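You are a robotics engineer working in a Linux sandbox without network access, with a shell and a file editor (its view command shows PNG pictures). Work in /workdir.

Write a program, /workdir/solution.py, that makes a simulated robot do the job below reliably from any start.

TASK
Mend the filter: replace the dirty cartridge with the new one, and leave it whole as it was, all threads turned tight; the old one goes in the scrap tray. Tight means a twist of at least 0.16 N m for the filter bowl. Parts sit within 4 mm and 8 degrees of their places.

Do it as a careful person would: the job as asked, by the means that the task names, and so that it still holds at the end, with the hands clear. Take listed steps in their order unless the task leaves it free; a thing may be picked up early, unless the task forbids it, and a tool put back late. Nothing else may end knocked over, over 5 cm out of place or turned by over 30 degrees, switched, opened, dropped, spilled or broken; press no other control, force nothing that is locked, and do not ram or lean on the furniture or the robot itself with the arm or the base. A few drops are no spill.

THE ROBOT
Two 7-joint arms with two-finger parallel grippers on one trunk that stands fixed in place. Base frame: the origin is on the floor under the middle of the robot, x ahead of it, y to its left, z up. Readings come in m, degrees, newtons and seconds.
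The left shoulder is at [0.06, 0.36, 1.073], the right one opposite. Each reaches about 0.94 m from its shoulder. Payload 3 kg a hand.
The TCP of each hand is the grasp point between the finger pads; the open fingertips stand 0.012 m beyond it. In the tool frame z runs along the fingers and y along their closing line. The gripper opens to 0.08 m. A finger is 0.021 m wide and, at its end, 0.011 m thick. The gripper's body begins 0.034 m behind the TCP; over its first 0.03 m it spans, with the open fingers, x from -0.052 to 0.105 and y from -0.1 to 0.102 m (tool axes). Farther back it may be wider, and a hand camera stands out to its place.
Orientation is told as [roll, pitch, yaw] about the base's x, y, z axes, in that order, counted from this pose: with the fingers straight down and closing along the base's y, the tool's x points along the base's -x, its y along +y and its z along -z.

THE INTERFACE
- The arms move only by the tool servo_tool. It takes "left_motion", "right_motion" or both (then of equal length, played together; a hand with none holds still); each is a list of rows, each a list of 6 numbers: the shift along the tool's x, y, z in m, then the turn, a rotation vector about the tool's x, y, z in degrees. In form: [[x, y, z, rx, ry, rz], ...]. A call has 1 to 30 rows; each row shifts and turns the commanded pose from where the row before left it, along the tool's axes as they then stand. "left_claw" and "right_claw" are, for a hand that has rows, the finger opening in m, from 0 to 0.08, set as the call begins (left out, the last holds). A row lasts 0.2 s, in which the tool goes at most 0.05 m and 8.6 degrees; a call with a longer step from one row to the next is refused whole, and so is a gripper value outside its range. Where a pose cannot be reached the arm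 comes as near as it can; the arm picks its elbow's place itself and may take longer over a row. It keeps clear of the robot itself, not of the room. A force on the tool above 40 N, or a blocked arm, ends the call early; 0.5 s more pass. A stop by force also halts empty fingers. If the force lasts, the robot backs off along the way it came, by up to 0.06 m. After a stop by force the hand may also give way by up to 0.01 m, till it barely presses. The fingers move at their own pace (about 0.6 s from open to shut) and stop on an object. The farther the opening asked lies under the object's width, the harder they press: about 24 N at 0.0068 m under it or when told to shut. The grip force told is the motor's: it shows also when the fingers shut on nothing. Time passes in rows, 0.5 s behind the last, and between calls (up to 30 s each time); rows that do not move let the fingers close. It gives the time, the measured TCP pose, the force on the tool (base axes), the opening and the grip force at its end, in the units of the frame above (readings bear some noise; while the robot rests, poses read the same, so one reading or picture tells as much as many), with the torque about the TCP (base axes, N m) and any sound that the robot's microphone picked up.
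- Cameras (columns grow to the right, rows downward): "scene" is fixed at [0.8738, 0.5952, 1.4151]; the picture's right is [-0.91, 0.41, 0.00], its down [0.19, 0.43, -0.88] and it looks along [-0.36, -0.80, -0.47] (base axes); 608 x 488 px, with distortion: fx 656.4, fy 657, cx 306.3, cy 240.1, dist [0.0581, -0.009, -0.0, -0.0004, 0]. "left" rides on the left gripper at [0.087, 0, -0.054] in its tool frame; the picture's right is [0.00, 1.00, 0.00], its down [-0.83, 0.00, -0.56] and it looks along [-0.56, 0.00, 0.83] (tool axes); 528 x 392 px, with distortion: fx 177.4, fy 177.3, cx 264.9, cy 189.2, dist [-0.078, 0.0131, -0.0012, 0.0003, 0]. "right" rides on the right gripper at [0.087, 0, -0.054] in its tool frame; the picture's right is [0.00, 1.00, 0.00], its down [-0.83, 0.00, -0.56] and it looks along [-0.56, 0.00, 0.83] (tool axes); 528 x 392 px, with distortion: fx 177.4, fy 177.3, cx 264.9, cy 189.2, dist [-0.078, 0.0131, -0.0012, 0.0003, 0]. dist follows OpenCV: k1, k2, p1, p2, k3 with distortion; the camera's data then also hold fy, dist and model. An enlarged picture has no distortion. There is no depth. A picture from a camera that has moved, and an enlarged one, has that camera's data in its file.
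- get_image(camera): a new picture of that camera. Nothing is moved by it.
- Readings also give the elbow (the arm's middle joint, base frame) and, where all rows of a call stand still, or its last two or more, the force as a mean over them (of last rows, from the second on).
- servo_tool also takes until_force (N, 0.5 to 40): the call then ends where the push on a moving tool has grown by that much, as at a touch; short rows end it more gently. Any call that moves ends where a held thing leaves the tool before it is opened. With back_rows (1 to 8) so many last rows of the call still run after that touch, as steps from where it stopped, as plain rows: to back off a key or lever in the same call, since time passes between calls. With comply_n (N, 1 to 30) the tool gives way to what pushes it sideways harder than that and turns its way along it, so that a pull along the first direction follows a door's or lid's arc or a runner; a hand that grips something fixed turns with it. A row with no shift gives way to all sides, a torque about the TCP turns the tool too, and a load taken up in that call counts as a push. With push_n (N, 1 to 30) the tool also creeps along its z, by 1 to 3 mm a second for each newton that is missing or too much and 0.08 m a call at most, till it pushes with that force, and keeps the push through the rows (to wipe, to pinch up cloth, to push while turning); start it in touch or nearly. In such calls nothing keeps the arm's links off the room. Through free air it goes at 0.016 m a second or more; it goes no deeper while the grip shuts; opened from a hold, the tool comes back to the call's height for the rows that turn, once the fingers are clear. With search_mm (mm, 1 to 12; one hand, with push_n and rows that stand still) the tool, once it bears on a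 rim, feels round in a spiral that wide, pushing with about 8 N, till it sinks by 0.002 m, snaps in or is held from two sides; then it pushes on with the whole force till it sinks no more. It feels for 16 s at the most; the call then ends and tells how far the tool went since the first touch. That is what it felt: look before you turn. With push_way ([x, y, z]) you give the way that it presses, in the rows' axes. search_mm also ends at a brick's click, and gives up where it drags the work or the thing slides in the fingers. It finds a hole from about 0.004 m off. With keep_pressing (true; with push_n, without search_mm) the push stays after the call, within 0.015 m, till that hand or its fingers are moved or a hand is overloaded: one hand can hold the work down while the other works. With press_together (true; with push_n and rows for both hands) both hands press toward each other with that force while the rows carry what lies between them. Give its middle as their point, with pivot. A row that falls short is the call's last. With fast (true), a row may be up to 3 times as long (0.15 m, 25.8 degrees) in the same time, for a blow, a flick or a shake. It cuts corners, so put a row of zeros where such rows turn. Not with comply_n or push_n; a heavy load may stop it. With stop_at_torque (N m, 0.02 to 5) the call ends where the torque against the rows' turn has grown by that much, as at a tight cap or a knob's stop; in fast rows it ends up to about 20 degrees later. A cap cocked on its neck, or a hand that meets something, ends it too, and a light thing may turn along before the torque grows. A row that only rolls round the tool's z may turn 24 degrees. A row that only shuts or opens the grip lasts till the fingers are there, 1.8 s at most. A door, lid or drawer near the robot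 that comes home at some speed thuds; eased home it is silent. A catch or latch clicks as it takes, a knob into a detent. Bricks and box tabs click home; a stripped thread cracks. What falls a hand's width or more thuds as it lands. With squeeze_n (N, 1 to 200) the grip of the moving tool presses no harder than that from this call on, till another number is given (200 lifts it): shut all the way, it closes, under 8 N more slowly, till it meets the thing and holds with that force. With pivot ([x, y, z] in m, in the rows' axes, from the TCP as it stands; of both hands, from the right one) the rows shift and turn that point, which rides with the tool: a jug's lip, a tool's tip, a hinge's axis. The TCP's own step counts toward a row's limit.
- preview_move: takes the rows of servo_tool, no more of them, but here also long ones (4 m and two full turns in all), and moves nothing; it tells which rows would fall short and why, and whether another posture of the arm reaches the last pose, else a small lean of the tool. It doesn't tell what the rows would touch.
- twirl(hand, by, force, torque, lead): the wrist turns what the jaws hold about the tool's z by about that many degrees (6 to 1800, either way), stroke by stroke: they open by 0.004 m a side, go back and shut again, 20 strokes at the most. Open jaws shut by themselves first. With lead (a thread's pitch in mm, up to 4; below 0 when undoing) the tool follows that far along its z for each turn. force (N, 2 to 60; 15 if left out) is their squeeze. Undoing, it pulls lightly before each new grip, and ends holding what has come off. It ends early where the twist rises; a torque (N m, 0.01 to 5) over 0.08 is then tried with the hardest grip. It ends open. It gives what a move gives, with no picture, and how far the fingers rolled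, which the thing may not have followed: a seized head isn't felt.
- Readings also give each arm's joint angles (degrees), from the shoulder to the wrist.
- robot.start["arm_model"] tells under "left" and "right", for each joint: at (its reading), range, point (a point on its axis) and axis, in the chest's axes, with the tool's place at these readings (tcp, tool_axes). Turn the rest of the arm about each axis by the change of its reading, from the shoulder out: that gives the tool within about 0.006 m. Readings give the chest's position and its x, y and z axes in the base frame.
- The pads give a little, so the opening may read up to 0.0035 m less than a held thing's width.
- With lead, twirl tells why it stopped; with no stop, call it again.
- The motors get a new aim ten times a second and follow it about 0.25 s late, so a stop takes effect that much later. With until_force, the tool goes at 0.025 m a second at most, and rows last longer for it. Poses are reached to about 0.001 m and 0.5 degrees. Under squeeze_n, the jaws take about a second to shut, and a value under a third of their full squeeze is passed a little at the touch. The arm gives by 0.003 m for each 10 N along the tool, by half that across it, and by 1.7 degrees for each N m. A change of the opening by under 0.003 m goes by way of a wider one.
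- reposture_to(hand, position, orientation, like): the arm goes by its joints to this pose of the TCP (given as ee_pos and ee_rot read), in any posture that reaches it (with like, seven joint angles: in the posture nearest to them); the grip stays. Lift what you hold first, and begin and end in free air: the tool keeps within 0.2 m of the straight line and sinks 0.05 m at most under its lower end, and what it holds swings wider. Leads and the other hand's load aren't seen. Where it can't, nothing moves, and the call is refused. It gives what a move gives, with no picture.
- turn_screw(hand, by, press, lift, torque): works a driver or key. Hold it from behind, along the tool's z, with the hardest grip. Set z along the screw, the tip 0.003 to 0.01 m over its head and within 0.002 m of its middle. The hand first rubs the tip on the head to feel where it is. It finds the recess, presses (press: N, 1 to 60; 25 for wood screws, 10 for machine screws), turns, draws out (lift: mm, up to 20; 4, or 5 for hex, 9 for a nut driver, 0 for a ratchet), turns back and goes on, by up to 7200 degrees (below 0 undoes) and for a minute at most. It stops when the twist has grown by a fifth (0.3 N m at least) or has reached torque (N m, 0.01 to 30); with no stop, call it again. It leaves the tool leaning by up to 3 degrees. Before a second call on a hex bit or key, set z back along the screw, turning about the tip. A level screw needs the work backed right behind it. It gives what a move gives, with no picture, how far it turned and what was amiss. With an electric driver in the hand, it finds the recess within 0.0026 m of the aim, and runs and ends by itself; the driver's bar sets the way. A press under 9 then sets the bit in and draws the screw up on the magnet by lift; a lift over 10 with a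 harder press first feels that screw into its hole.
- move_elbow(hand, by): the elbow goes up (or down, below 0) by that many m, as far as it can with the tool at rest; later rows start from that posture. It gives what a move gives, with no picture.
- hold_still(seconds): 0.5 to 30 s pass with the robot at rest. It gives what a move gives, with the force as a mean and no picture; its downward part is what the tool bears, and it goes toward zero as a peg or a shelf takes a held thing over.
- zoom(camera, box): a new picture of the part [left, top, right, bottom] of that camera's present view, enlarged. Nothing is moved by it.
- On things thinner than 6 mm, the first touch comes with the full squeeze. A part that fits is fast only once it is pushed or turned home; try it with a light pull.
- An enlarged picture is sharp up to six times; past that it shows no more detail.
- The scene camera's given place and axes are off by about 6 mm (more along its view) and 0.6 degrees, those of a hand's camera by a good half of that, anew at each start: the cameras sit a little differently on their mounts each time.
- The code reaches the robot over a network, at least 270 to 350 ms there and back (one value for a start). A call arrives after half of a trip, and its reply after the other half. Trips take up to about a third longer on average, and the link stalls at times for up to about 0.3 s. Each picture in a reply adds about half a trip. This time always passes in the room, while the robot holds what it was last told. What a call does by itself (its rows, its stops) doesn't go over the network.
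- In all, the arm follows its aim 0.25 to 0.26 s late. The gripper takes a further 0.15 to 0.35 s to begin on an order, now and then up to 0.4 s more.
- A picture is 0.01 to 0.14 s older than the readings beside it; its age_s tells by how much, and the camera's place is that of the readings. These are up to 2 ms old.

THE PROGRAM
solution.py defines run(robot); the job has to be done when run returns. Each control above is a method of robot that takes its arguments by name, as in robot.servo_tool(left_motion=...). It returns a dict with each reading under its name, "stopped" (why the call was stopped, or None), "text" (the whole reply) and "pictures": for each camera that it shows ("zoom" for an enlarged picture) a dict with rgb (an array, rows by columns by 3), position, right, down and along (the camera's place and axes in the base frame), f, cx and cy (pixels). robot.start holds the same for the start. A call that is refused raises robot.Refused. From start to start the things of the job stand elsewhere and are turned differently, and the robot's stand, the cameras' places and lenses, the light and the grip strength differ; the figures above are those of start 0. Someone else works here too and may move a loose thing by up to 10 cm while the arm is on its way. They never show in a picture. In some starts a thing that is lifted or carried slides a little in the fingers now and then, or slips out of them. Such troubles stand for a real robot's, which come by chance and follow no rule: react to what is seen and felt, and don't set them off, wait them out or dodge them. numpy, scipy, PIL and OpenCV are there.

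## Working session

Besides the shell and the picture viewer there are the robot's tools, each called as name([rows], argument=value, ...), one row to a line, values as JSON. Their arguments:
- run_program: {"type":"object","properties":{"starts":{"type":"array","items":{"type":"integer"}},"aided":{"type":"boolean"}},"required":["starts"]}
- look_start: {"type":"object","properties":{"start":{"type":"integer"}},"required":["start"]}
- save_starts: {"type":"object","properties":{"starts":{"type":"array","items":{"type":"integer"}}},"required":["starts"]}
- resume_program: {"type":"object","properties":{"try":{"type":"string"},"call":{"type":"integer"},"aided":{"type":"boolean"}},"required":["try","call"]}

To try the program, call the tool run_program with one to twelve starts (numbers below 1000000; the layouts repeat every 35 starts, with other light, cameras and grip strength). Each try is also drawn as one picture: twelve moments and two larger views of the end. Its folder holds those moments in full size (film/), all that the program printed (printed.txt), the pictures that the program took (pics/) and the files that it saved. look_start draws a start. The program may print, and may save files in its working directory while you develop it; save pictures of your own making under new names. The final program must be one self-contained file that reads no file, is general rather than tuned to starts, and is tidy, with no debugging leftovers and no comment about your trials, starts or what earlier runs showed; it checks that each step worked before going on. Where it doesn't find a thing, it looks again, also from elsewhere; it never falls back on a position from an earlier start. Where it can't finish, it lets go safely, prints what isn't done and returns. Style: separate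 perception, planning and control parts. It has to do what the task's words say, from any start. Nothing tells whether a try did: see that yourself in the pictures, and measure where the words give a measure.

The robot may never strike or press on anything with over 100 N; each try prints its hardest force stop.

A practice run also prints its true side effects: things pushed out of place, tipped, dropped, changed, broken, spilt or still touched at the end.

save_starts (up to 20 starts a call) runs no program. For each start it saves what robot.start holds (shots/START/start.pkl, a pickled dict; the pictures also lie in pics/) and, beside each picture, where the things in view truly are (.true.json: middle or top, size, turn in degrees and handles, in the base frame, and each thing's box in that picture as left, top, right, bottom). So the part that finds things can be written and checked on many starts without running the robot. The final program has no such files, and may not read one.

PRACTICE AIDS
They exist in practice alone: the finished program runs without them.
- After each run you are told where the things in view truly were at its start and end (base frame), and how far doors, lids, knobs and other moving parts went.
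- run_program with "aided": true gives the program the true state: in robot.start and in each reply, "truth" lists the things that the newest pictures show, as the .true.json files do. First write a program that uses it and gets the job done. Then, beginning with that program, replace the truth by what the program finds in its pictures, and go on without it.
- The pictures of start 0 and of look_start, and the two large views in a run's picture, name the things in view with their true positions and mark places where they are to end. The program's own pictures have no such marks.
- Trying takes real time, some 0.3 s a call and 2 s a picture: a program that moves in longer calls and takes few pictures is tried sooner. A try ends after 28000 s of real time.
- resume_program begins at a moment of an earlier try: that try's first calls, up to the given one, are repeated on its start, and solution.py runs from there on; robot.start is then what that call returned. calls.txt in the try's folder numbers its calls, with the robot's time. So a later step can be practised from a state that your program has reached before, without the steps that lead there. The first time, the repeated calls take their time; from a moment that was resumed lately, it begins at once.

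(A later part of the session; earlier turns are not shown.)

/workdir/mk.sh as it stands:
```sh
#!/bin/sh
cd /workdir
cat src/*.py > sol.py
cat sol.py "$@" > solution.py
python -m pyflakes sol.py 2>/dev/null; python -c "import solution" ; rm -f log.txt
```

View /workdir/runs/023_start23/film.png

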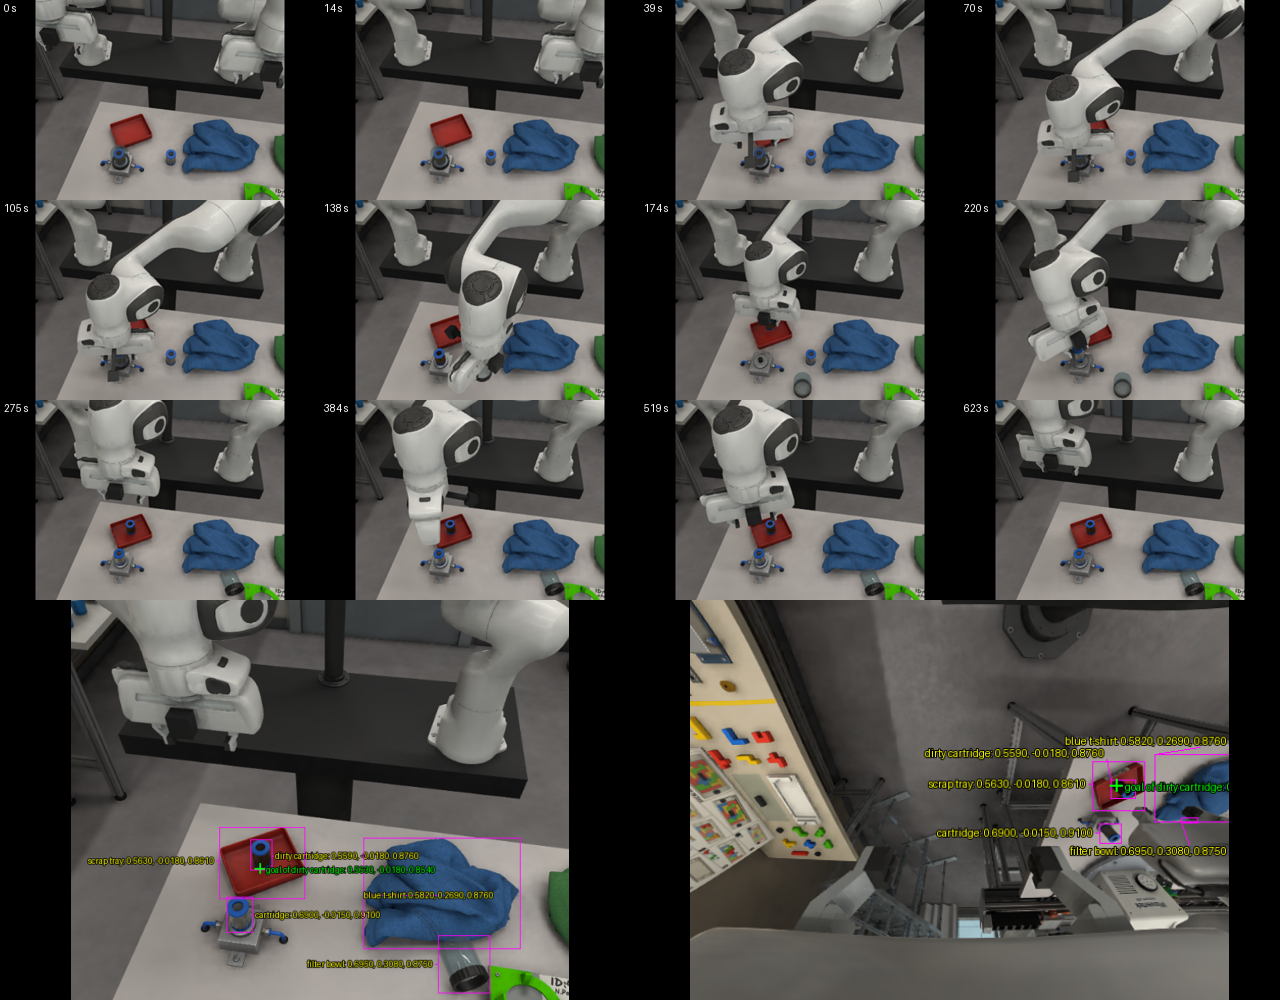

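```bash
cd /workdir; cat lg.sh; grep -n -A60 DROP runs/023_start23/log.txt | cut -c1-260 | head -90; echo; grep -E "DROP|>>|choose" runs/023_start25/log.txt | cut -c1-230
```

```text
#!/bin/sh
# lg.sh RUN from-pattern nlines
cat runs/$1/log.txt | grep -v "settle\|camera_shift\|find_tray\|pleats" | grep -v "match_near.*-> None" | sed -n "/$2/,\$p" | head -${3:-50} | sed 's/match_near View//; s/  */ /g' | cut -c1-${4:-270}
95:[132 257] DROP bowl H([715.1  55.9 997.1] yaw 60 lean [-29.8   4.2]) 0.4575965553877541
96-[134 261] PRINT Setback: dropped on purpose.
97-[134 261] >> make_safe  filter[695 308 875]t92y-62 dirty [559 -18 876]t0y-135 cartri[690 -15 910]t0y-27
98-[136 262] >> review [bowl,dirty cartridge,new cartridge] filter[695 308 875]t92y-62 dirty [559 -18 876]t0y-135 cartri[690 -15 910]t0y-27
99-[138 266]    find_tray View [ 0.69   -0.0152  0.85  ] -> Tray([ 0.56  -0.019  0.854] [0.049 0.059] True)  
100-[139 266]    match_near View BOWL P([716.9  54.9 991.5] tilt 30.2 hd 83 s 0.92) [0.014 0.014 0.014] -> None filter[695 308 875]t92y-62 dirty [559 -18 876]t0y-135 cartri[690 -15 910]t0y-27 
101-[140 266]    match_near View CART P([558.9 -18.4 875.7] tilt 0.5 hd 2 s 1.00) [0.014 0.014 0.014] -> P([557.9 -18.7 875.6] tilt 0.2 hd 42 s 0.99) filter[695 308 875]t92y-62 dirty [559 -18 876]t0y-135 cartri[690 -15 910]t0y-27 
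102-[141 266]    match_near View CART P([690.7 -14.7 909.6] tilt 0.7 hd 45 s 1.00) [0.014 0.014 0.014] -> P([689.9 -15.  909.1] tilt 0.7 hd 15 s 1.00) filter[695 308 875]t92y-62 dirty [559 -18 876]t0y-135 cartri[690 -15 910]t0y-27 
103-[144 266]    match_near View BOWL P([525.   -3.2 880. ] tilt 0.0 hd 0 s 0.39) [0.006 0.006 0.006] -> None filter[695 308 875]t92y-62 dirty [559 -18 876]t0y-135 cartri[690 -15 910]t0y-27 
104-[145 266]    match_near View BOWL P([525.   -3.2 880. ] tilt 0.0 hd 0 s 0.36) [0.006 0.006 0.006] -> None filter[695 308 875]t92y-62 dirty [559 -18 876]t0y-135 cartri[690 -15 910]t0y-27 
105-[146 266]    match_near View BOWL P([546.  -33.2 880. ] tilt 0.0 hd 0 s 0.36) [0.006 0.006 0.006] -> None filter[695 308 875]t92y-62 dirty [559 -18 876]t0y-135 cartri[690 -15 910]t0y-27 
106-[147 266]    match_near View BOWL P([546.  -30.2 880. ] tilt 0.0 hd 0 s 0.36) [0.006 0.006 0.006] -> None filter[695 308 875]t92y-62 dirty [559 -18 876]t0y-135 cartri[690 -15 910]t0y-27 
107-[148 266]    match_near View BOWL P([567.  -15.2 880. ] tilt 0.0 hd 0 s 0.35) [0.006 0.006 0.006] -> None filter[695 308 875]t92y-62 dirty [559 -18 876]t0y-135 cartri[690 -15 910]t0y-27 
108-[149 266]    match_near View BOWL P([513.  -18.2 880. ] tilt 180.0 hd -90 s 0.53) [0.006 0.006 0.006] -> None filter[695 308 875]t92y-62 dirty [559 -18 876]t0y-135 cartri[690 -15 910]t0y-27 
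109-[150 266]    match_near View BOWL P([549.    8.8 876. ] tilt 90.0 hd 30 s 0.47) [0.006 0.006 0.006] -> None filter[695 308 875]t92y-62 dirty [559 -18 876]t0y-135 cartri[690 -15 910]t0y-27 
110-[151 266]    match_near View BOWL P([549.    8.8 876. ] tilt 90.0 hd 30 s 0.47) [0.006 0.006 0.006] -> None filter[695 308 875]t92y-62 dirty [559 -18 876]t0y-135 cartri[690 -15 910]t0y-27 
111-[152 266]    match_near View BOWL P([645.  191.8 876. ] tilt 90.0 hd -30 s 0.46) [0.006 0.006 0.006] -> None filter[695 308 875]t92y-62 dirty [559 -18 876]t0y-135 cartri[690 -15 910]t0y-27 
112-[153 266]    match_near View BOWL P([519.  -12.2 876. ] tilt 90.0 hd 30 s 0.45) [0.006 0.006 0.006] -> None filter[695 308 875]t92y-62 dirty [559 -18 876]t0y-135 cartri[690 -15 910]t0y-27 
113-[154 266]    match_near View BOWL P([554.  -43.2 897.5] tilt 158.0 hd -60 s 0.52) [0.006 0.006 0.006] -> None filter[695 308 875]t92y-62 dirty [559 -18 876]t0y-135 cartri[690 -15 910]t0y-27 
114-[155 266]    match_near View BOWL P([ 6.450e+02 -2.000e-01  9.456e+02] tilt 135.0 hd -0 s 0.51) [0.006 0.006 0.006] -> None filter[695 308 875]t92y-62 dirty [559 -18 876]t0y-135 cartri[690 -15 910]t0y-27 
115-[156 266]    match_near View BOWL P([554.  -43.2 897.5] tilt 158.0 hd -60 s 0.51) [0.006 0.006 0.006] -> None filter[695 308 875]t92y-62 dirty [559 -18 876]t0y-135 cartri[690 -15 910]t0y-27 
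116-[157 266]    match_near View BOWL P([657.  -18.2 927.6] tilt 45.0 hd 180 s 0.51) [0.006 0.006 0.006] -> None filter[695 308 875]t92y-62 dirty [559 -18 876]t0y-135 cartri[690 -15 910]t0y-27 
117-[158 266]    match_near View BOWL P([ 6.450e+02 -2.000e-01  9.456e+02] tilt 135.0 hd -0 s 0.50) [0.006 0.006 0.006] -> None filter[695 308 875]t92y-62 dirty [559 -18 876]t0y-135 cartri[690 -15 910]t0y-27 
118-[158 266]    search bowl -> None  
119-[161 330]    match_near View BOWL P([716.9  54.9 991.5] tilt 30.2 hd 83 s 0.92) [0.014 0.014 0.014] -> None filter[695 308 875]t92y-62 dirty [559 -18 876]t0y-135 cartri[690 -15 910]t0y-27 
120-[164 330]    match_near View BOWL P([684.  -30.2 880. ] tilt 0.0 hd 0 s 0.29) [0.006 0.006 0.006] -> None filter[695 308 875]t92y-62 dirty [559 -18 876]t0y-135 cartri[690 -15 910]t0y-27 
121-[165 330]    match_near View BOWL P([555.    8.8 880. ] tilt 0.0 hd 0 s 0.29) [0.006 0.006 0.006] -> None filter[695 308 875]t92y-62 dirty [559 -18 876]t0y-135 cartri[690 -15 910]t0y-27 
122-[166 330]    match_near View BOWL P([699.  -36.2 908. ] tilt 0.0 hd 0 s 0.27) [0.006 0.006 0.006] -> None filter[695 308 875]t92y-62 dirty [559 -18 876]t0y-135 cartri[690 -15 910]t0y-27 
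123-[167 330]    match_near View BOWL P([699.  -36.2 914. ] tilt 0.0 hd 0 s 0.26) [0.006 0.006 0.006] -> None filter[695 308 875]t92y-62 dirty [559 -18 876]t0y-135 cartri[690 -15 910]t0y-27 
124-[168 330]    match_near View BOWL P([672.   14.8 880. ] tilt 0.0 hd 0 s 0.25) [0.006 0.006 0.006] -> None filter[695 308 875]t92y-62 dirty [559 -18 876]t0y-135 cartri[690 -15 910]t0y-27 
125-[169 330]    match_near View BOWL P([ 5.46e+02 -2.00e-01  8.76e+02] tilt 90.0 hd 120 s 0.56) [0.006 0.006 0.006] -> None filter[695 308 875]t92y-62 dirty [559 -18 876]t0y-135 cartri[690 -15 910]t0y-27 
126-[170 330]    match_near View BOWL P([564.  -33.2 876. ] tilt 90.0 hd -60 s 0.53) [0.006 0.006 0.006] -> None filter[695 308 875]t92y-62 dirty [559 -18 876]t0y-135 cartri[690 -15 910]t0y-27 
127-[171 330]    match_near View BOWL P([567.  -33.2 876. ] tilt 90.0 hd 120 s 0.48) [0.006 0.006 0.006] -> None filter[695 308 875]t92y-62 dirty [559 -18 876]t0y-135 cartri[690 -15 910]t0y-27 
128-[172 330]    match_near View BOWL P([696.  -30.2 876. ] tilt 90.0 hd 15 s 0.37) [0.006 0.006 0.006] -> None filter[695 308 875]t92y-62 dirty [559 -18 876]t0y-135 cartri[690 -15 910]t0y-27 
129-[173 330]    match_near View BOWL P([639.   11.8 876. ] tilt 90.0 hd 120 s 0.36) [0.006 0.006 0.006] -> None filter[695 308 875]t92y-62 dirty [559 -18 876]t0y-135 cartri[690 -15 910]t0y-27 
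130-[174 330]    match_near View BOWL P([5.50e+02 8.00e-01 8.86e+02] tilt 90.0 hd 120 s 0.50) [0.006 0.006 0.006] -> None filter[695 308 875]t92y-62 dirty [559 -18 876]t0y-135 cartri[690 -15 910]t0y-27 
131-[175 330]    match_near View BOWL P([566.   12.8 899.6] tilt 135.0 hd 30 s 0.48) [0.006 0.006 0.006] -> None filter[695 308 875]t92y-62 dirty [559 -18 876]t0y-135 cartri[690 -15 910]t0y-27 
132-[176 330]    match_near View BOWL P([645.   17.8 937.5] tilt 158.0 hd -120 s 0.47) [0.006 0.006 0.006] -> None filter[695 308 875]t92y-62 dirty [559 -18 876]t0y-135 cartri[690 -15 910]t0y-27 
133-[177 330]    match_near View BOWL P([681.   29.8 937.5] tilt 158.0 hd -60 s 0.46) [0.006 0.006 0.006] -> None filter[695 308 875]t92y-62 dirty [559 -18 876]t0y-135 cartri[690 -15 910]t0y-27 
134-[178 330]    match_near View BOWL P([681.   29.8 937.5] tilt 158.0 hd -60 s 0.45) [0.006 0.006 0.006] -> None filter[695 308 875]t92y-62 dirty [559 -18 876]t0y-135 cartri[690 -15 910]t0y-27 
135-[178 330]    search bowl -> None  
136-[181 395]    match_near View BOWL P([716.9  54.9 991.5] tilt 30.2 hd 83 s 0.92) [0.014 0.014 0.014] -> None filter[695 308 875]t92y-62 dirty [559 -18 876]t0y-135 cartri[690 -15 910]t0y-27 
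137-[184 395]    match_near View BOWL P([597.  185.8 880. ] tilt 0.0 hd 0 s 0.48) [0.006 0.006 0.006] -> None filter[695 308 875]t92y-62 dirty [559 -18 876]t0y-135 cartri[690 -15 910]t0y-27 
138-[185 395]    match_near View BOWL P([702.  -24.2 920. ] tilt 0.0 hd 0 s 0.36) [0.006 0.006 0.006] -> None filter[695 308 875]t92y-62 dirty [559 -18 876]t0y-135 cartri[690 -15 910]t0y-27 
139-[186 395]    match_near View BOWL P([570.   -6.2 880. ] tilt 0.0 hd 0 s 0.35) [0.006 0.006 0.006] -> None filter[695 308 875]t92y-62 dirty [559 -18 876]t0y-135 cartri[690 -15 910]t0y-27 
140-[187 395]    match_near View BOWL P([702.   -3.2 923. ] tilt 0.0 hd 0 s 0.34) [0.006 0.006 0.006] -> None filter[695 308 875]t92y-62 dirty [559 -18 876]t0y-135 cartri[690 -15 910]t0y-27 
141-[188 395]    match_near View BOWL P([573.   -6.2 880. ] tilt 0.0 hd 0 s 0.31) [0.006 0.006 0.006] -> None filter[695 308 875]t92y-62 dirty [559 -18 876]t0y-135 cartri[690 -15 910]t0y-27 
142-[189 395]    match_near View BOWL P([579.  -39.2 876. ] tilt 90.0 hd -45 s 0.52) [0.006 0.006 0.006] -> None filter[695 308 875]t92y-62 dirty [559 -18 876]t0y-135 cartri[690 -15 910]t0y-27 
143-[190 395]    match_near View BOWL P([579.  -39.2 876. ] tilt 90.0 hd -45 s 0.51) [0.006 0.006 0.006] -> None filter[695 308 875]t92y-62 dirty [559 -18 876]t0y-135 cartri[690 -15 910]t0y-27 
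144-[191 395]    match_near View BOWL P([660.  -12.2 876. ] tilt 90.0 hd -60 s 0.47) [0.006 0.006 0.006] -> None filter[695 308 875]t92y-62 dirty [559 -18 876]t0y-135 cartri[690 -15 910]t0y-27 
145-[192 395]    match_near View BOWL P([561.  -12.2 876. ] tilt 90.0 hd 120 s 0.47) [0.006 0.006 0.006] -> None filter[695 308 875]t92y-62 dirty [559 -18 876]t0y-135 cartri[690 -15 910]t0y-27 
146-[193 395]    match_near View BOWL P([651.  188.8 876. ] tilt 90.0 hd 15 s 0.47) [0.006 0.006 0.006] -> None filter[695 308 875]t92y-62 dirty [559 -18 876]t0y-135 cartri[690 -15 910]t0y-27 
147-[194 395]    match_near View BOWL P([578.   -7.2 899.6] tilt 45.0 hd -0 s 0.54) [0.006 0.006 0.006] -> None filter[695 308 875]t92y-62 dirty [559 -18 876]t0y-135 cartri[690 -15 910]t0y-27 
148-[195 395]    match_near View BOWL P([578.   -7.2 899.6] tilt 45.0 hd -0 s 0.53) [0.006 0.006 0.006] -> None filter[695 308 875]t92y-62 dirty [559 -18 876]t0y-135 cartri[690 -15 910]t0y-27 
149-[196 395]    match_near View BOWL P([606.  172.8 899.6] tilt 135.0 hd -0 s 0.52) [0.006 0.006 0.006] -> None filter[695 308 875]t92y-62 dirty [559 -18 876]t0y-135 cartri[690 -15 910]t0y-27 
150-[197 395]    match_near View BOWL P([693.  -42.2 949.5] tilt 158.0 hd -150 s 0.51) [0.006 0.006 0.006] -> None filter[695 308 875]t92y-62 dirty [559 -18 876]t0y-135 cartri[690 -15 910]t0y-27 
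151-[198 395]    match_near View BOWL P([645.  -18.2 947.3] tilt 68.0 hd -150 s 0.50) [0.006 0.006 0.006] -> None filter[695 308 875]t92y-62 dirty [559 -18 876]t0y-135 cartri[690 -15 910]t0y-27 
152-[198 395]    search bowl -> None  
153-[201 465]    match_near View BOWL P([716.9  54.9 991.5] tilt 30.2 hd 83 s 0.92) [0.014 0.014 0.014] -> None filter[695 308 875]t92y-62 dirty [559 -18 876]t0y-135 cartri[690 -15 910]t0y-27 
154-[204 465]    match_near View BOWL P([555.   -9.2 880. ] tilt 0.0 hd 0 s 0.34) [0.006 0.006 0.006] -> None filter[695 308 875]t92y-62 dirty [559 -18 876]t0y-135 cartri[690 -15 910]t0y-27 
155-[205 465]    match_near View BOWL P([555.   -9.2 880. ] tilt 0.0 hd 0 s 0.34) [0.006 0.006 0.006] -> None filter[695 308 875]t92y-62 dirty [559 -18 876]t0y-135 cartri[690 -15 910]t0y-27 

[7 13] >> calibrate  filter[740 -15 910]t0y-90 dirty [740 -15 910]t0y-90 cartri[602 145 872]t0y152
[18 43] >> review [new cartridge] filter[740 -15 910]t0y-90 dirty [740 -15 910]t0y-90 cartri[602 145 872]t0y152
[25 58] >> take_off_bowl  filter[740 -15 910]t0y-90 dirty [740 -15 910]t0y-90 cartri[602 145 872]t0y152
[60 145] >> put_aside  filter[740 -15 983]t0y-71 dirty [740 -15 910]t0y-90 cartri[602 145 872]t0y152
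[61 145]    choose [..270] -> O(9.8 H([643.9  89.8 884.6] yaw 119 lean [0.1 0.2]) 0.070)  
[63 150] DROP bowl H([708.6  19.4 998.5] yaw 164 lean [ -3.8 -16.8]) 0.32716419056444856
[65 154] >> make_safe  filter[608 172 883]t109y176 dirty [741 -16 910]t0y-93 cartri[548 187 872]t0y-157
[67 155] >> review [bowl,dirty cartridge,new cartridge] filter[608 172 883]t109y176 dirty [741 -16 910]t0y-93 cartri[548 187 872]t0y-157
[161 422] >> move_aside bowl filter[608 172 883]t109y176 dirty [741 -16 910]t0y-93 cartri[548 187 872]t0y-157
[162 422]    choose [..420] -> O(26.0 H([609.2 167.4 895.6] yaw 11 lean [16.9 -2.7]) 0.078)  
[175 469] >> put_aside  filter[609 171 985]t108y176 dirty [741 -16 910]t0y-93 cartri[548 187 872]t0y-157
[176 469]    choose [..450] -> O(36.8 H([643.4 101.  891. ] yaw 41 lean [-1.1 -1. ]) 0.078)  
[183 481] >> move_aside bowl filter[636  96 876]t92y-139 dirty [741 -16 910]t0y-93 cartri[548 187 872]t0y-157
[184 481]    choose [..752] -> O(4.8 H([642.4  90.1 881.5] yaw -46 lean [23.1 22.2]) 0.070)  
[197 508] >> put_aside  filter[635  98 978]t92y-139 dirty [741 -16 910]t0y-93 cartri[548 187 872]t0y-157
[198 508]    choose [..540] -> O(12.0 H([681.4 102.6 898.5] yaw -31 lean [-19.  -32.2]) 0.070)  
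[207 522] >> review [bowl] filter[671 111 880]t0y-56 dirty [741 -16 910]t0y-93 cartri[548 187 872]t0y-157
[210 526] >> scrap_old  filter[671 111 880]t0y-56 dirty [741 -16 910]t0y-93 cartri[548 187 872]t0y-157
[211 526]    choose [..1962] -> O(0.0 H([741.1 -16.2 914.4] yaw 0 lean [0. 0.]) 0.049)  
[225 547]    choose [..54] -> O(0.0 H([641.1 -27.  881.2] yaw -0 lean [-0.4 -0.5]) 0.049)  
[233 560] >> seat_new  filter[671 111 880]t0y-56 dirty [641 -27 878]t2y-94 cartri[548 187 872]t0y-157
[234 560]    choose [..1962] -> O(0.0 H([549.2 188.3 875.2] yaw 60 lean [0. 0.]) 0.049)  
[249 585]    choose [..18] -> O(0.0 H([742.  -12.  914.2] yaw 60 lean [0.1 0.1]) 0.049)  
[262 610] >> put_on_bowl  filter[671 111 880]t0y-56 dirty [641 -27 878]t2y-94 cartri[739 -15 910]t0y-156
[263 610]    choose [..1115] -> O(0.0 H([671.5 110.6 885.2] yaw 105 lean [0. 0.]) 0.070)  
[277 634]    choose [..18] -> O(0.0 H([740.1 -14.6 913.2] yaw 105 lean [-0.2  0.1]) 0.070)  
[293 661] >> tighten_bowl  filter[740 -15 914]t0y-57 dirty [641 -27 878]t2y-94 cartri[739 -15 910]t0y-156
[342 764] >> review [bowl,dirty cartridge,new cartridge] filter[740 -15 910]t0y-51 dirty [641 -27 878]t2y-94 cartri[739 -15 910]t0y-156
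```

```bash
cd /workdir && ./mk.sh dbg.py && df -h /workdir | tail -1 && du -sh runs
```

```text
/dev/vda        252G  2.9G   79G   4% /
1.4G	runs
```

run_program(starts=[70,71,72,73,74,75,76,77,78,79,80,81], aided=true)

```text
start 70: the program ran to its end; ended at 415 s after 212 calls; force stops 0; side effects: none; picture: runs/024_start70/film.png
truly, at the start (base frame, m): cartridge middle [0.57, 0.037, 0.872], turned 19.0 degrees; filter bowl middle [0.74, -0.065, 0.91], turned -90.0 degrees; dirty cartridge middle [0.74, -0.065, 0.91], turned -90.0 degrees; scrap top [0.594, -0.085, 0.854], turned -70.0 degrees; blue t-shirt middle [0.632, 0.219, 0.876]; scrap tray middle [0.594, -0.085, 0.861], turned -70.0 degrees; cup pallet middle [0.85, 0.395, 0.875], turned -90.0 degrees
truly, at the end (base frame, m): cartridge middle [0.739, -0.065, 0.91], turned 19.0 degrees; filter bowl middle [0.74, -0.065, 0.91], turned -26.0 degrees; dirty cartridge middle [0.593, -0.086, 0.876], turned -121.0 degrees; scrap top [0.594, -0.085, 0.854], turned -70.0 degrees; scrap tray middle [0.594, -0.085, 0.861], turned -70.0 degrees; blue t-shirt middle [0.632, 0.219, 0.876]
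The filter is mended.

start 71: the program ran to its end; ended at 385 s after 189 calls; force stops 0; side effects: none; picture: runs/024_start71/film.png
truly, at the start (base frame, m): cartridge middle [0.434, 0.1, 0.872], turned -12.0 degrees; filter bowl middle [0.64, -0.015, 0.91], turned -90.0 degrees; dirty cartridge middle [0.64, -0.015, 0.91], turned -90.0 degrees; scrap top [0.493, -0.054, 0.854], turned -20.0 degrees; blue t-shirt middle [0.532, 0.269, 0.876]; scrap tray middle [0.493, -0.054, 0.861], turned -20.0 degrees
truly, at the end (base frame, m): cartridge middle [0.64, -0.015, 0.91], turned -12.0 degrees; filter bowl middle [0.64, -0.015, 0.91], turned 117.0 degrees; dirty cartridge middle [0.491, -0.055, 0.876], turned 16.0 degrees; scrap top [0.493, -0.054, 0.854], turned -20.0 degrees; scrap tray middle [0.493, -0.054, 0.861], turned -20.0 degrees; blue t-shirt middle [0.532, 0.269, 0.876]
The filter is mended.

start 72: the program ran to its end; ended at 417 s after 215 calls; force stops 0; side effects: none; picture: runs/024_start72/film.png
truly, at the start (base frame, m): cartridge middle [0.661, -0.012, 0.872], turned 18.0 degrees; filter bowl middle [0.74, -0.115, 0.91], turned -90.0 degrees; dirty cartridge middle [0.74, -0.115, 0.91], turned -90.0 degrees; scrap top [0.596, -0.128, 0.854], turned -88.0 degrees; blue t-shirt middle [0.632, 0.169, 0.876]; cup pallet middle [0.85, 0.345, 0.875], turned -90.0 degrees; scrap tray middle [0.596, -0.128, 0.861], turned -88.0 degrees
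truly, at the end (base frame, m): cartridge middle [0.74, -0.114, 0.91], turned 19.0 degrees; filter bowl middle [0.74, -0.115, 0.91], turned -33.0 degrees; dirty cartridge middle [0.593, -0.127, 0.876], turned -90.0 degrees; scrap top [0.596, -0.128, 0.854], turned -88.0 degrees; scrap tray middle [0.596, -0.128, 0.861], turned -88.0 degrees; blue t-shirt middle [0.632, 0.169, 0.876]
Setback: the new cartridge is no longer where it was.
The filter is mended.

start 73: the program ran to its end; ended at 370 s after 188 calls; force stops 0; side effects: none; picture: runs/024_start73/film.png
truly, at the start (base frame, m): cartridge middle [0.602, -0.036, 0.872], turned -176.0 degrees; filter bowl middle [0.64, 0.035, 0.91], turned -90.0 degrees; dirty cartridge middle [0.64, 0.035, 0.91], turned -90.0 degrees; scrap top [0.475, 0.009, 0.854], turned -97.0 degrees; blue t-shirt middle [0.532, 0.319, 0.876]; cup pallet middle [0.75, 0.495, 0.875], turned -90.0 degrees; scrap tray middle [0.475, 0.009, 0.861], turned -97.0 degrees
truly, at the end (base frame, m): cartridge middle [0.641, 0.035, 0.91], turned -177.0 degrees; filter bowl middle [0.64, 0.035, 0.91], turned -33.0 degrees; dirty cartridge middle [0.472, 0.008, 0.876], turned -90.0 degrees; scrap top [0.475, 0.009, 0.854], turned -97.0 degrees; scrap tray middle [0.475, 0.009, 0.861], turned -97.0 degrees; blue t-shirt middle [0.532, 0.319, 0.876]
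The filter is mended.

start 74: the program ran to its end; ended at 402 s after 205 calls; force stops 0; side effects: none; picture: runs/024_start74/film.png
truly, at the start (base frame, m): cartridge middle [0.531, 0.065, 0.872], turned -58.0 degrees; filter bowl middle [0.69, -0.065, 0.91], turned -90.0 degrees; dirty cartridge middle [0.69, -0.065, 0.91], turned -90.0 degrees; scrap top [0.539, -0.073, 0.854], turned -32.0 degrees; blue t-shirt middle [0.582, 0.219, 0.876]; cup pallet middle [0.8, 0.395, 0.875], turned -90.0 degrees; scrap tray middle [0.539, -0.073, 0.861], turned -32.0 degrees
truly, at the end (base frame, m): cartridge middle [0.69, -0.064, 0.91], turned -59.0 degrees; filter bowl middle [0.69, -0.065, 0.91], turned 129.0 degrees; dirty cartridge middle [0.539, -0.074, 0.876], turned -75.0 degrees; scrap top [0.539, -0.073, 0.854], turned -32.0 degrees; scrap tray middle [0.539, -0.073, 0.861], turned -32.0 degrees; blue t-shirt middle [0.582, 0.219, 0.876]
Setback: the bowl is no longer where it was.
The filter is mended.

start 75: the program ran to its end; ended at 425 s after 216 calls; force stops 0; side effects: none; picture: runs/024_start75/film.png
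truly, at the start (base frame, m): cartridge middle [0.727, -0.17, 0.872], turned -34.0 degrees; filter bowl middle [0.79, -0.115, 0.91], turned -90.0 degrees; dirty cartridge middle [0.79, -0.115, 0.91], turned -90.0 degrees; scrap top [0.63, -0.129, 0.854], turned -97.0 degrees; blue t-shirt middle [0.682, 0.169, 0.876]; scrap tray middle [0.63, -0.129, 0.861], turned -97.0 degrees
truly, at the end (base frame, m): cartridge middle [0.789, -0.115, 0.91], turned -33.0 degrees; filter bowl middle [0.79, -0.115, 0.91], turned -113.0 degrees; dirty cartridge middle [0.629, -0.13, 0.876], turned -45.0 degrees; scrap top [0.63, -0.129, 0.854], turned -97.0 degrees; scrap tray middle [0.63, -0.129, 0.861], turned -97.0 degrees; blue t-shirt middle [0.682, 0.169, 0.876]
The filter is mended.

start 76: the program ran to its end; ended at 409 s after 215 calls; force stops 0; side effects: none; picture: runs/024_start76/film.png
truly, at the start (base frame, m): cartridge middle [0.564, 0.05, 0.872], turned 164.0 degrees; filter bowl middle [0.74, -0.015, 0.91], turned -90.0 degrees; dirty cartridge middle [0.74, -0.015, 0.91], turned -90.0 degrees; scrap top [0.595, -0.063, 0.854], turned -89.0 degrees; blue t-shirt middle [0.632, 0.269, 0.876]; scrap tray middle [0.595, -0.063, 0.861], turned -89.0 degrees
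truly, at the end (base frame, m): cartridge middle [0.739, -0.016, 0.91], turned 179.0 degrees; filter bowl middle [0.74, -0.015, 0.91], turned -78.0 degrees; dirty cartridge middle [0.594, -0.063, 0.876], turned -106.0 degrees; scrap top [0.595, -0.063, 0.854], turned -89.0 degrees; scrap tray middle [0.595, -0.063, 0.861], turned -89.0 degrees; blue t-shirt middle [0.633, 0.269, 0.876]
Setback: the new cartridge is no longer where it was.
The filter is mended.

start 77: the program ran to its end; ended at 375 s after 191 calls; force stops 0; side effects: none; picture: runs/024_start77/film.png
truly, at the start (base frame, m): cartridge middle [0.71, 0.018, 0.872], turned 112.0 degrees; filter bowl middle [0.69, -0.115, 0.91], turned -90.0 degrees; dirty cartridge middle [0.69, -0.115, 0.91], turned -90.0 degrees; scrap top [0.549, -0.114, 0.854], turned -34.0 degrees; blue t-shirt middle [0.582, 0.169, 0.876]; cup pallet middle [0.8, 0.345, 0.875], turned -90.0 degrees; scrap tray middle [0.549, -0.114, 0.861], turned -34.0 degrees
truly, at the end (base frame, m): cartridge middle [0.69, -0.115, 0.91], turned 113.0 degrees; filter bowl middle [0.69, -0.115, 0.91], turned 117.0 degrees; dirty cartridge middle [0.55, -0.114, 0.876], turned -60.0 degrees; scrap top [0.549, -0.114, 0.854], turned -34.0 degrees; scrap tray middle [0.549, -0.114, 0.861], turned -34.0 degrees; blue t-shirt middle [0.582, 0.169, 0.876]
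The filter is mended.

start 78: the program ran to its end; ended at 400 s after 202 calls; force stops 0; side effects: none; picture: runs/024_start78/film.png
truly, at the start (base frame, m): cartridge middle [0.668, 0.171, 0.872], turned 73.0 degrees; filter bowl middle [0.74, 0.085, 0.91], turned -90.0 degrees; dirty cartridge middle [0.74, 0.085, 0.91], turned -90.0 degrees; scrap top [0.605, 0.034, 0.854], turned -91.0 degrees; blue t-shirt middle [0.633, 0.369, 0.876]; scrap tray middle [0.605, 0.034, 0.861], turned -91.0 degrees
truly, at the end (base frame, m): cartridge middle [0.741, 0.084, 0.91], turned 73.0 degrees; filter bowl middle [0.74, 0.085, 0.91], turned -39.0 degrees; dirty cartridge middle [0.603, 0.033, 0.876], turned -105.0 degrees; scrap top [0.605, 0.034, 0.854], turned -91.0 degrees; scrap tray middle [0.605, 0.034, 0.861], turned -91.0 degrees; blue t-shirt middle [0.633, 0.369, 0.876]
Setback: the new cartridge is no longer where it was.
The filter is mended.

start 79: the program ran to its end; ended at 348 s after 173 calls; force stops 0; side effects: none; picture: runs/024_start79/film.png
truly, at the start (base frame, m): cartridge middle [0.744, 0.107, 0.872], turned 22.0 degrees; filter bowl middle [0.69, -0.015, 0.91], turned -90.0 degrees; dirty cartridge middle [0.69, -0.015, 0.91], turned -90.0 degrees; scrap top [0.535, -0.01, 0.854], turned -75.0 degrees; blue t-shirt middle [0.582, 0.269, 0.876]; scrap tray middle [0.535, -0.01, 0.861], turned -75.0 degrees
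truly, at the end (base frame, m): cartridge middle [0.691, -0.015, 0.91], turned 21.0 degrees; filter bowl middle [0.69, -0.015, 0.91], turned -90.0 degrees; dirty cartridge middle [0.534, -0.01, 0.876], turned -90.0 degrees; scrap top [0.535, -0.01, 0.854], turned -75.0 degrees; scrap tray middle [0.535, -0.01, 0.861], turned -75.0 degrees; blue t-shirt middle [0.582, 0.269, 0.876]
The filter is mended.

start 80: the program ran to its end; ended at 1335 s after 736 calls; force stops 0; side effects: none; picture: runs/024_start80/film.png
truly, at the start (base frame, m): cartridge middle [0.692, -0.023, 0.872], turned -111.0 degrees; filter bowl middle [0.69, -0.115, 0.91], turned -90.0 degrees; dirty cartridge middle [0.69, -0.115, 0.91], turned -90.0 degrees; scrap top [0.53, -0.125, 0.854], turned 16.0 degrees; scrap tray middle [0.53, -0.125, 0.861], turned 16.0 degrees; blue t-shirt middle [0.582, 0.169, 0.876]
truly, at the end (base frame, m): cartridge middle [0.802, -0.115, 0.865], turned 85.0 degrees; filter bowl middle [0.61, -0.007, 0.88], turned -114.0 degrees; dirty cartridge middle [0.529, -0.124, 0.876], turned -61.0 degrees; scrap top [0.53, -0.125, 0.854], turned 16.0 degrees; scrap tray middle [0.53, -0.125, 0.861], turned 16.0 degrees; blue t-shirt middle [0.582, 0.169, 0.876]
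Setback: the new cartridge didn't come to rest on the filter.
Setback: the part slipped out of the fingers.
Setback: the part slipped out of the fingers.
Setback: stopped in row 1 (right hand): the held thing left the tool; the commanded pose is now the measured one.
Setback: the part slipped out of the fingers.
Stopped: too many setbacks.
Not done: new cartridge into the filter; bowl on and tight.

start 81: the program ran to its end; ended at 377 s after 197 calls; force stops 0; side effects: none; picture: runs/024_start81/film.png
truly, at the start (base frame, m): cartridge middle [0.55, 0.12, 0.872], turned -161.0 degrees; filter bowl middle [0.69, 0.035, 0.91], turned -90.0 degrees; dirty cartridge middle [0.69, 0.035, 0.91], turned -90.0 degrees; scrap top [0.532, -0.021, 0.854], turned 70.0 degrees; blue t-shirt middle [0.583, 0.319, 0.876]; scrap tray middle [0.532, -0.021, 0.861], turned 70.0 degrees; cup pallet middle [0.8, 0.495, 0.875], turned -90.0 degrees
truly, at the end (base frame, m): cartridge middle [0.691, 0.035, 0.91], turned -161.0 degrees; filter bowl middle [0.69, 0.035, 0.91], turned -19.0 degrees; dirty cartridge middle [0.532, -0.02, 0.876], turned -119.0 degrees; scrap top [0.532, -0.021, 0.854], turned 70.0 degrees; scrap tray middle [0.532, -0.021, 0.861], turned 70.0 degrees; blue t-shirt middle [0.583, 0.319, 0.876]
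Setback: the new cartridge is no longer where it was.
The filter is mended.
```

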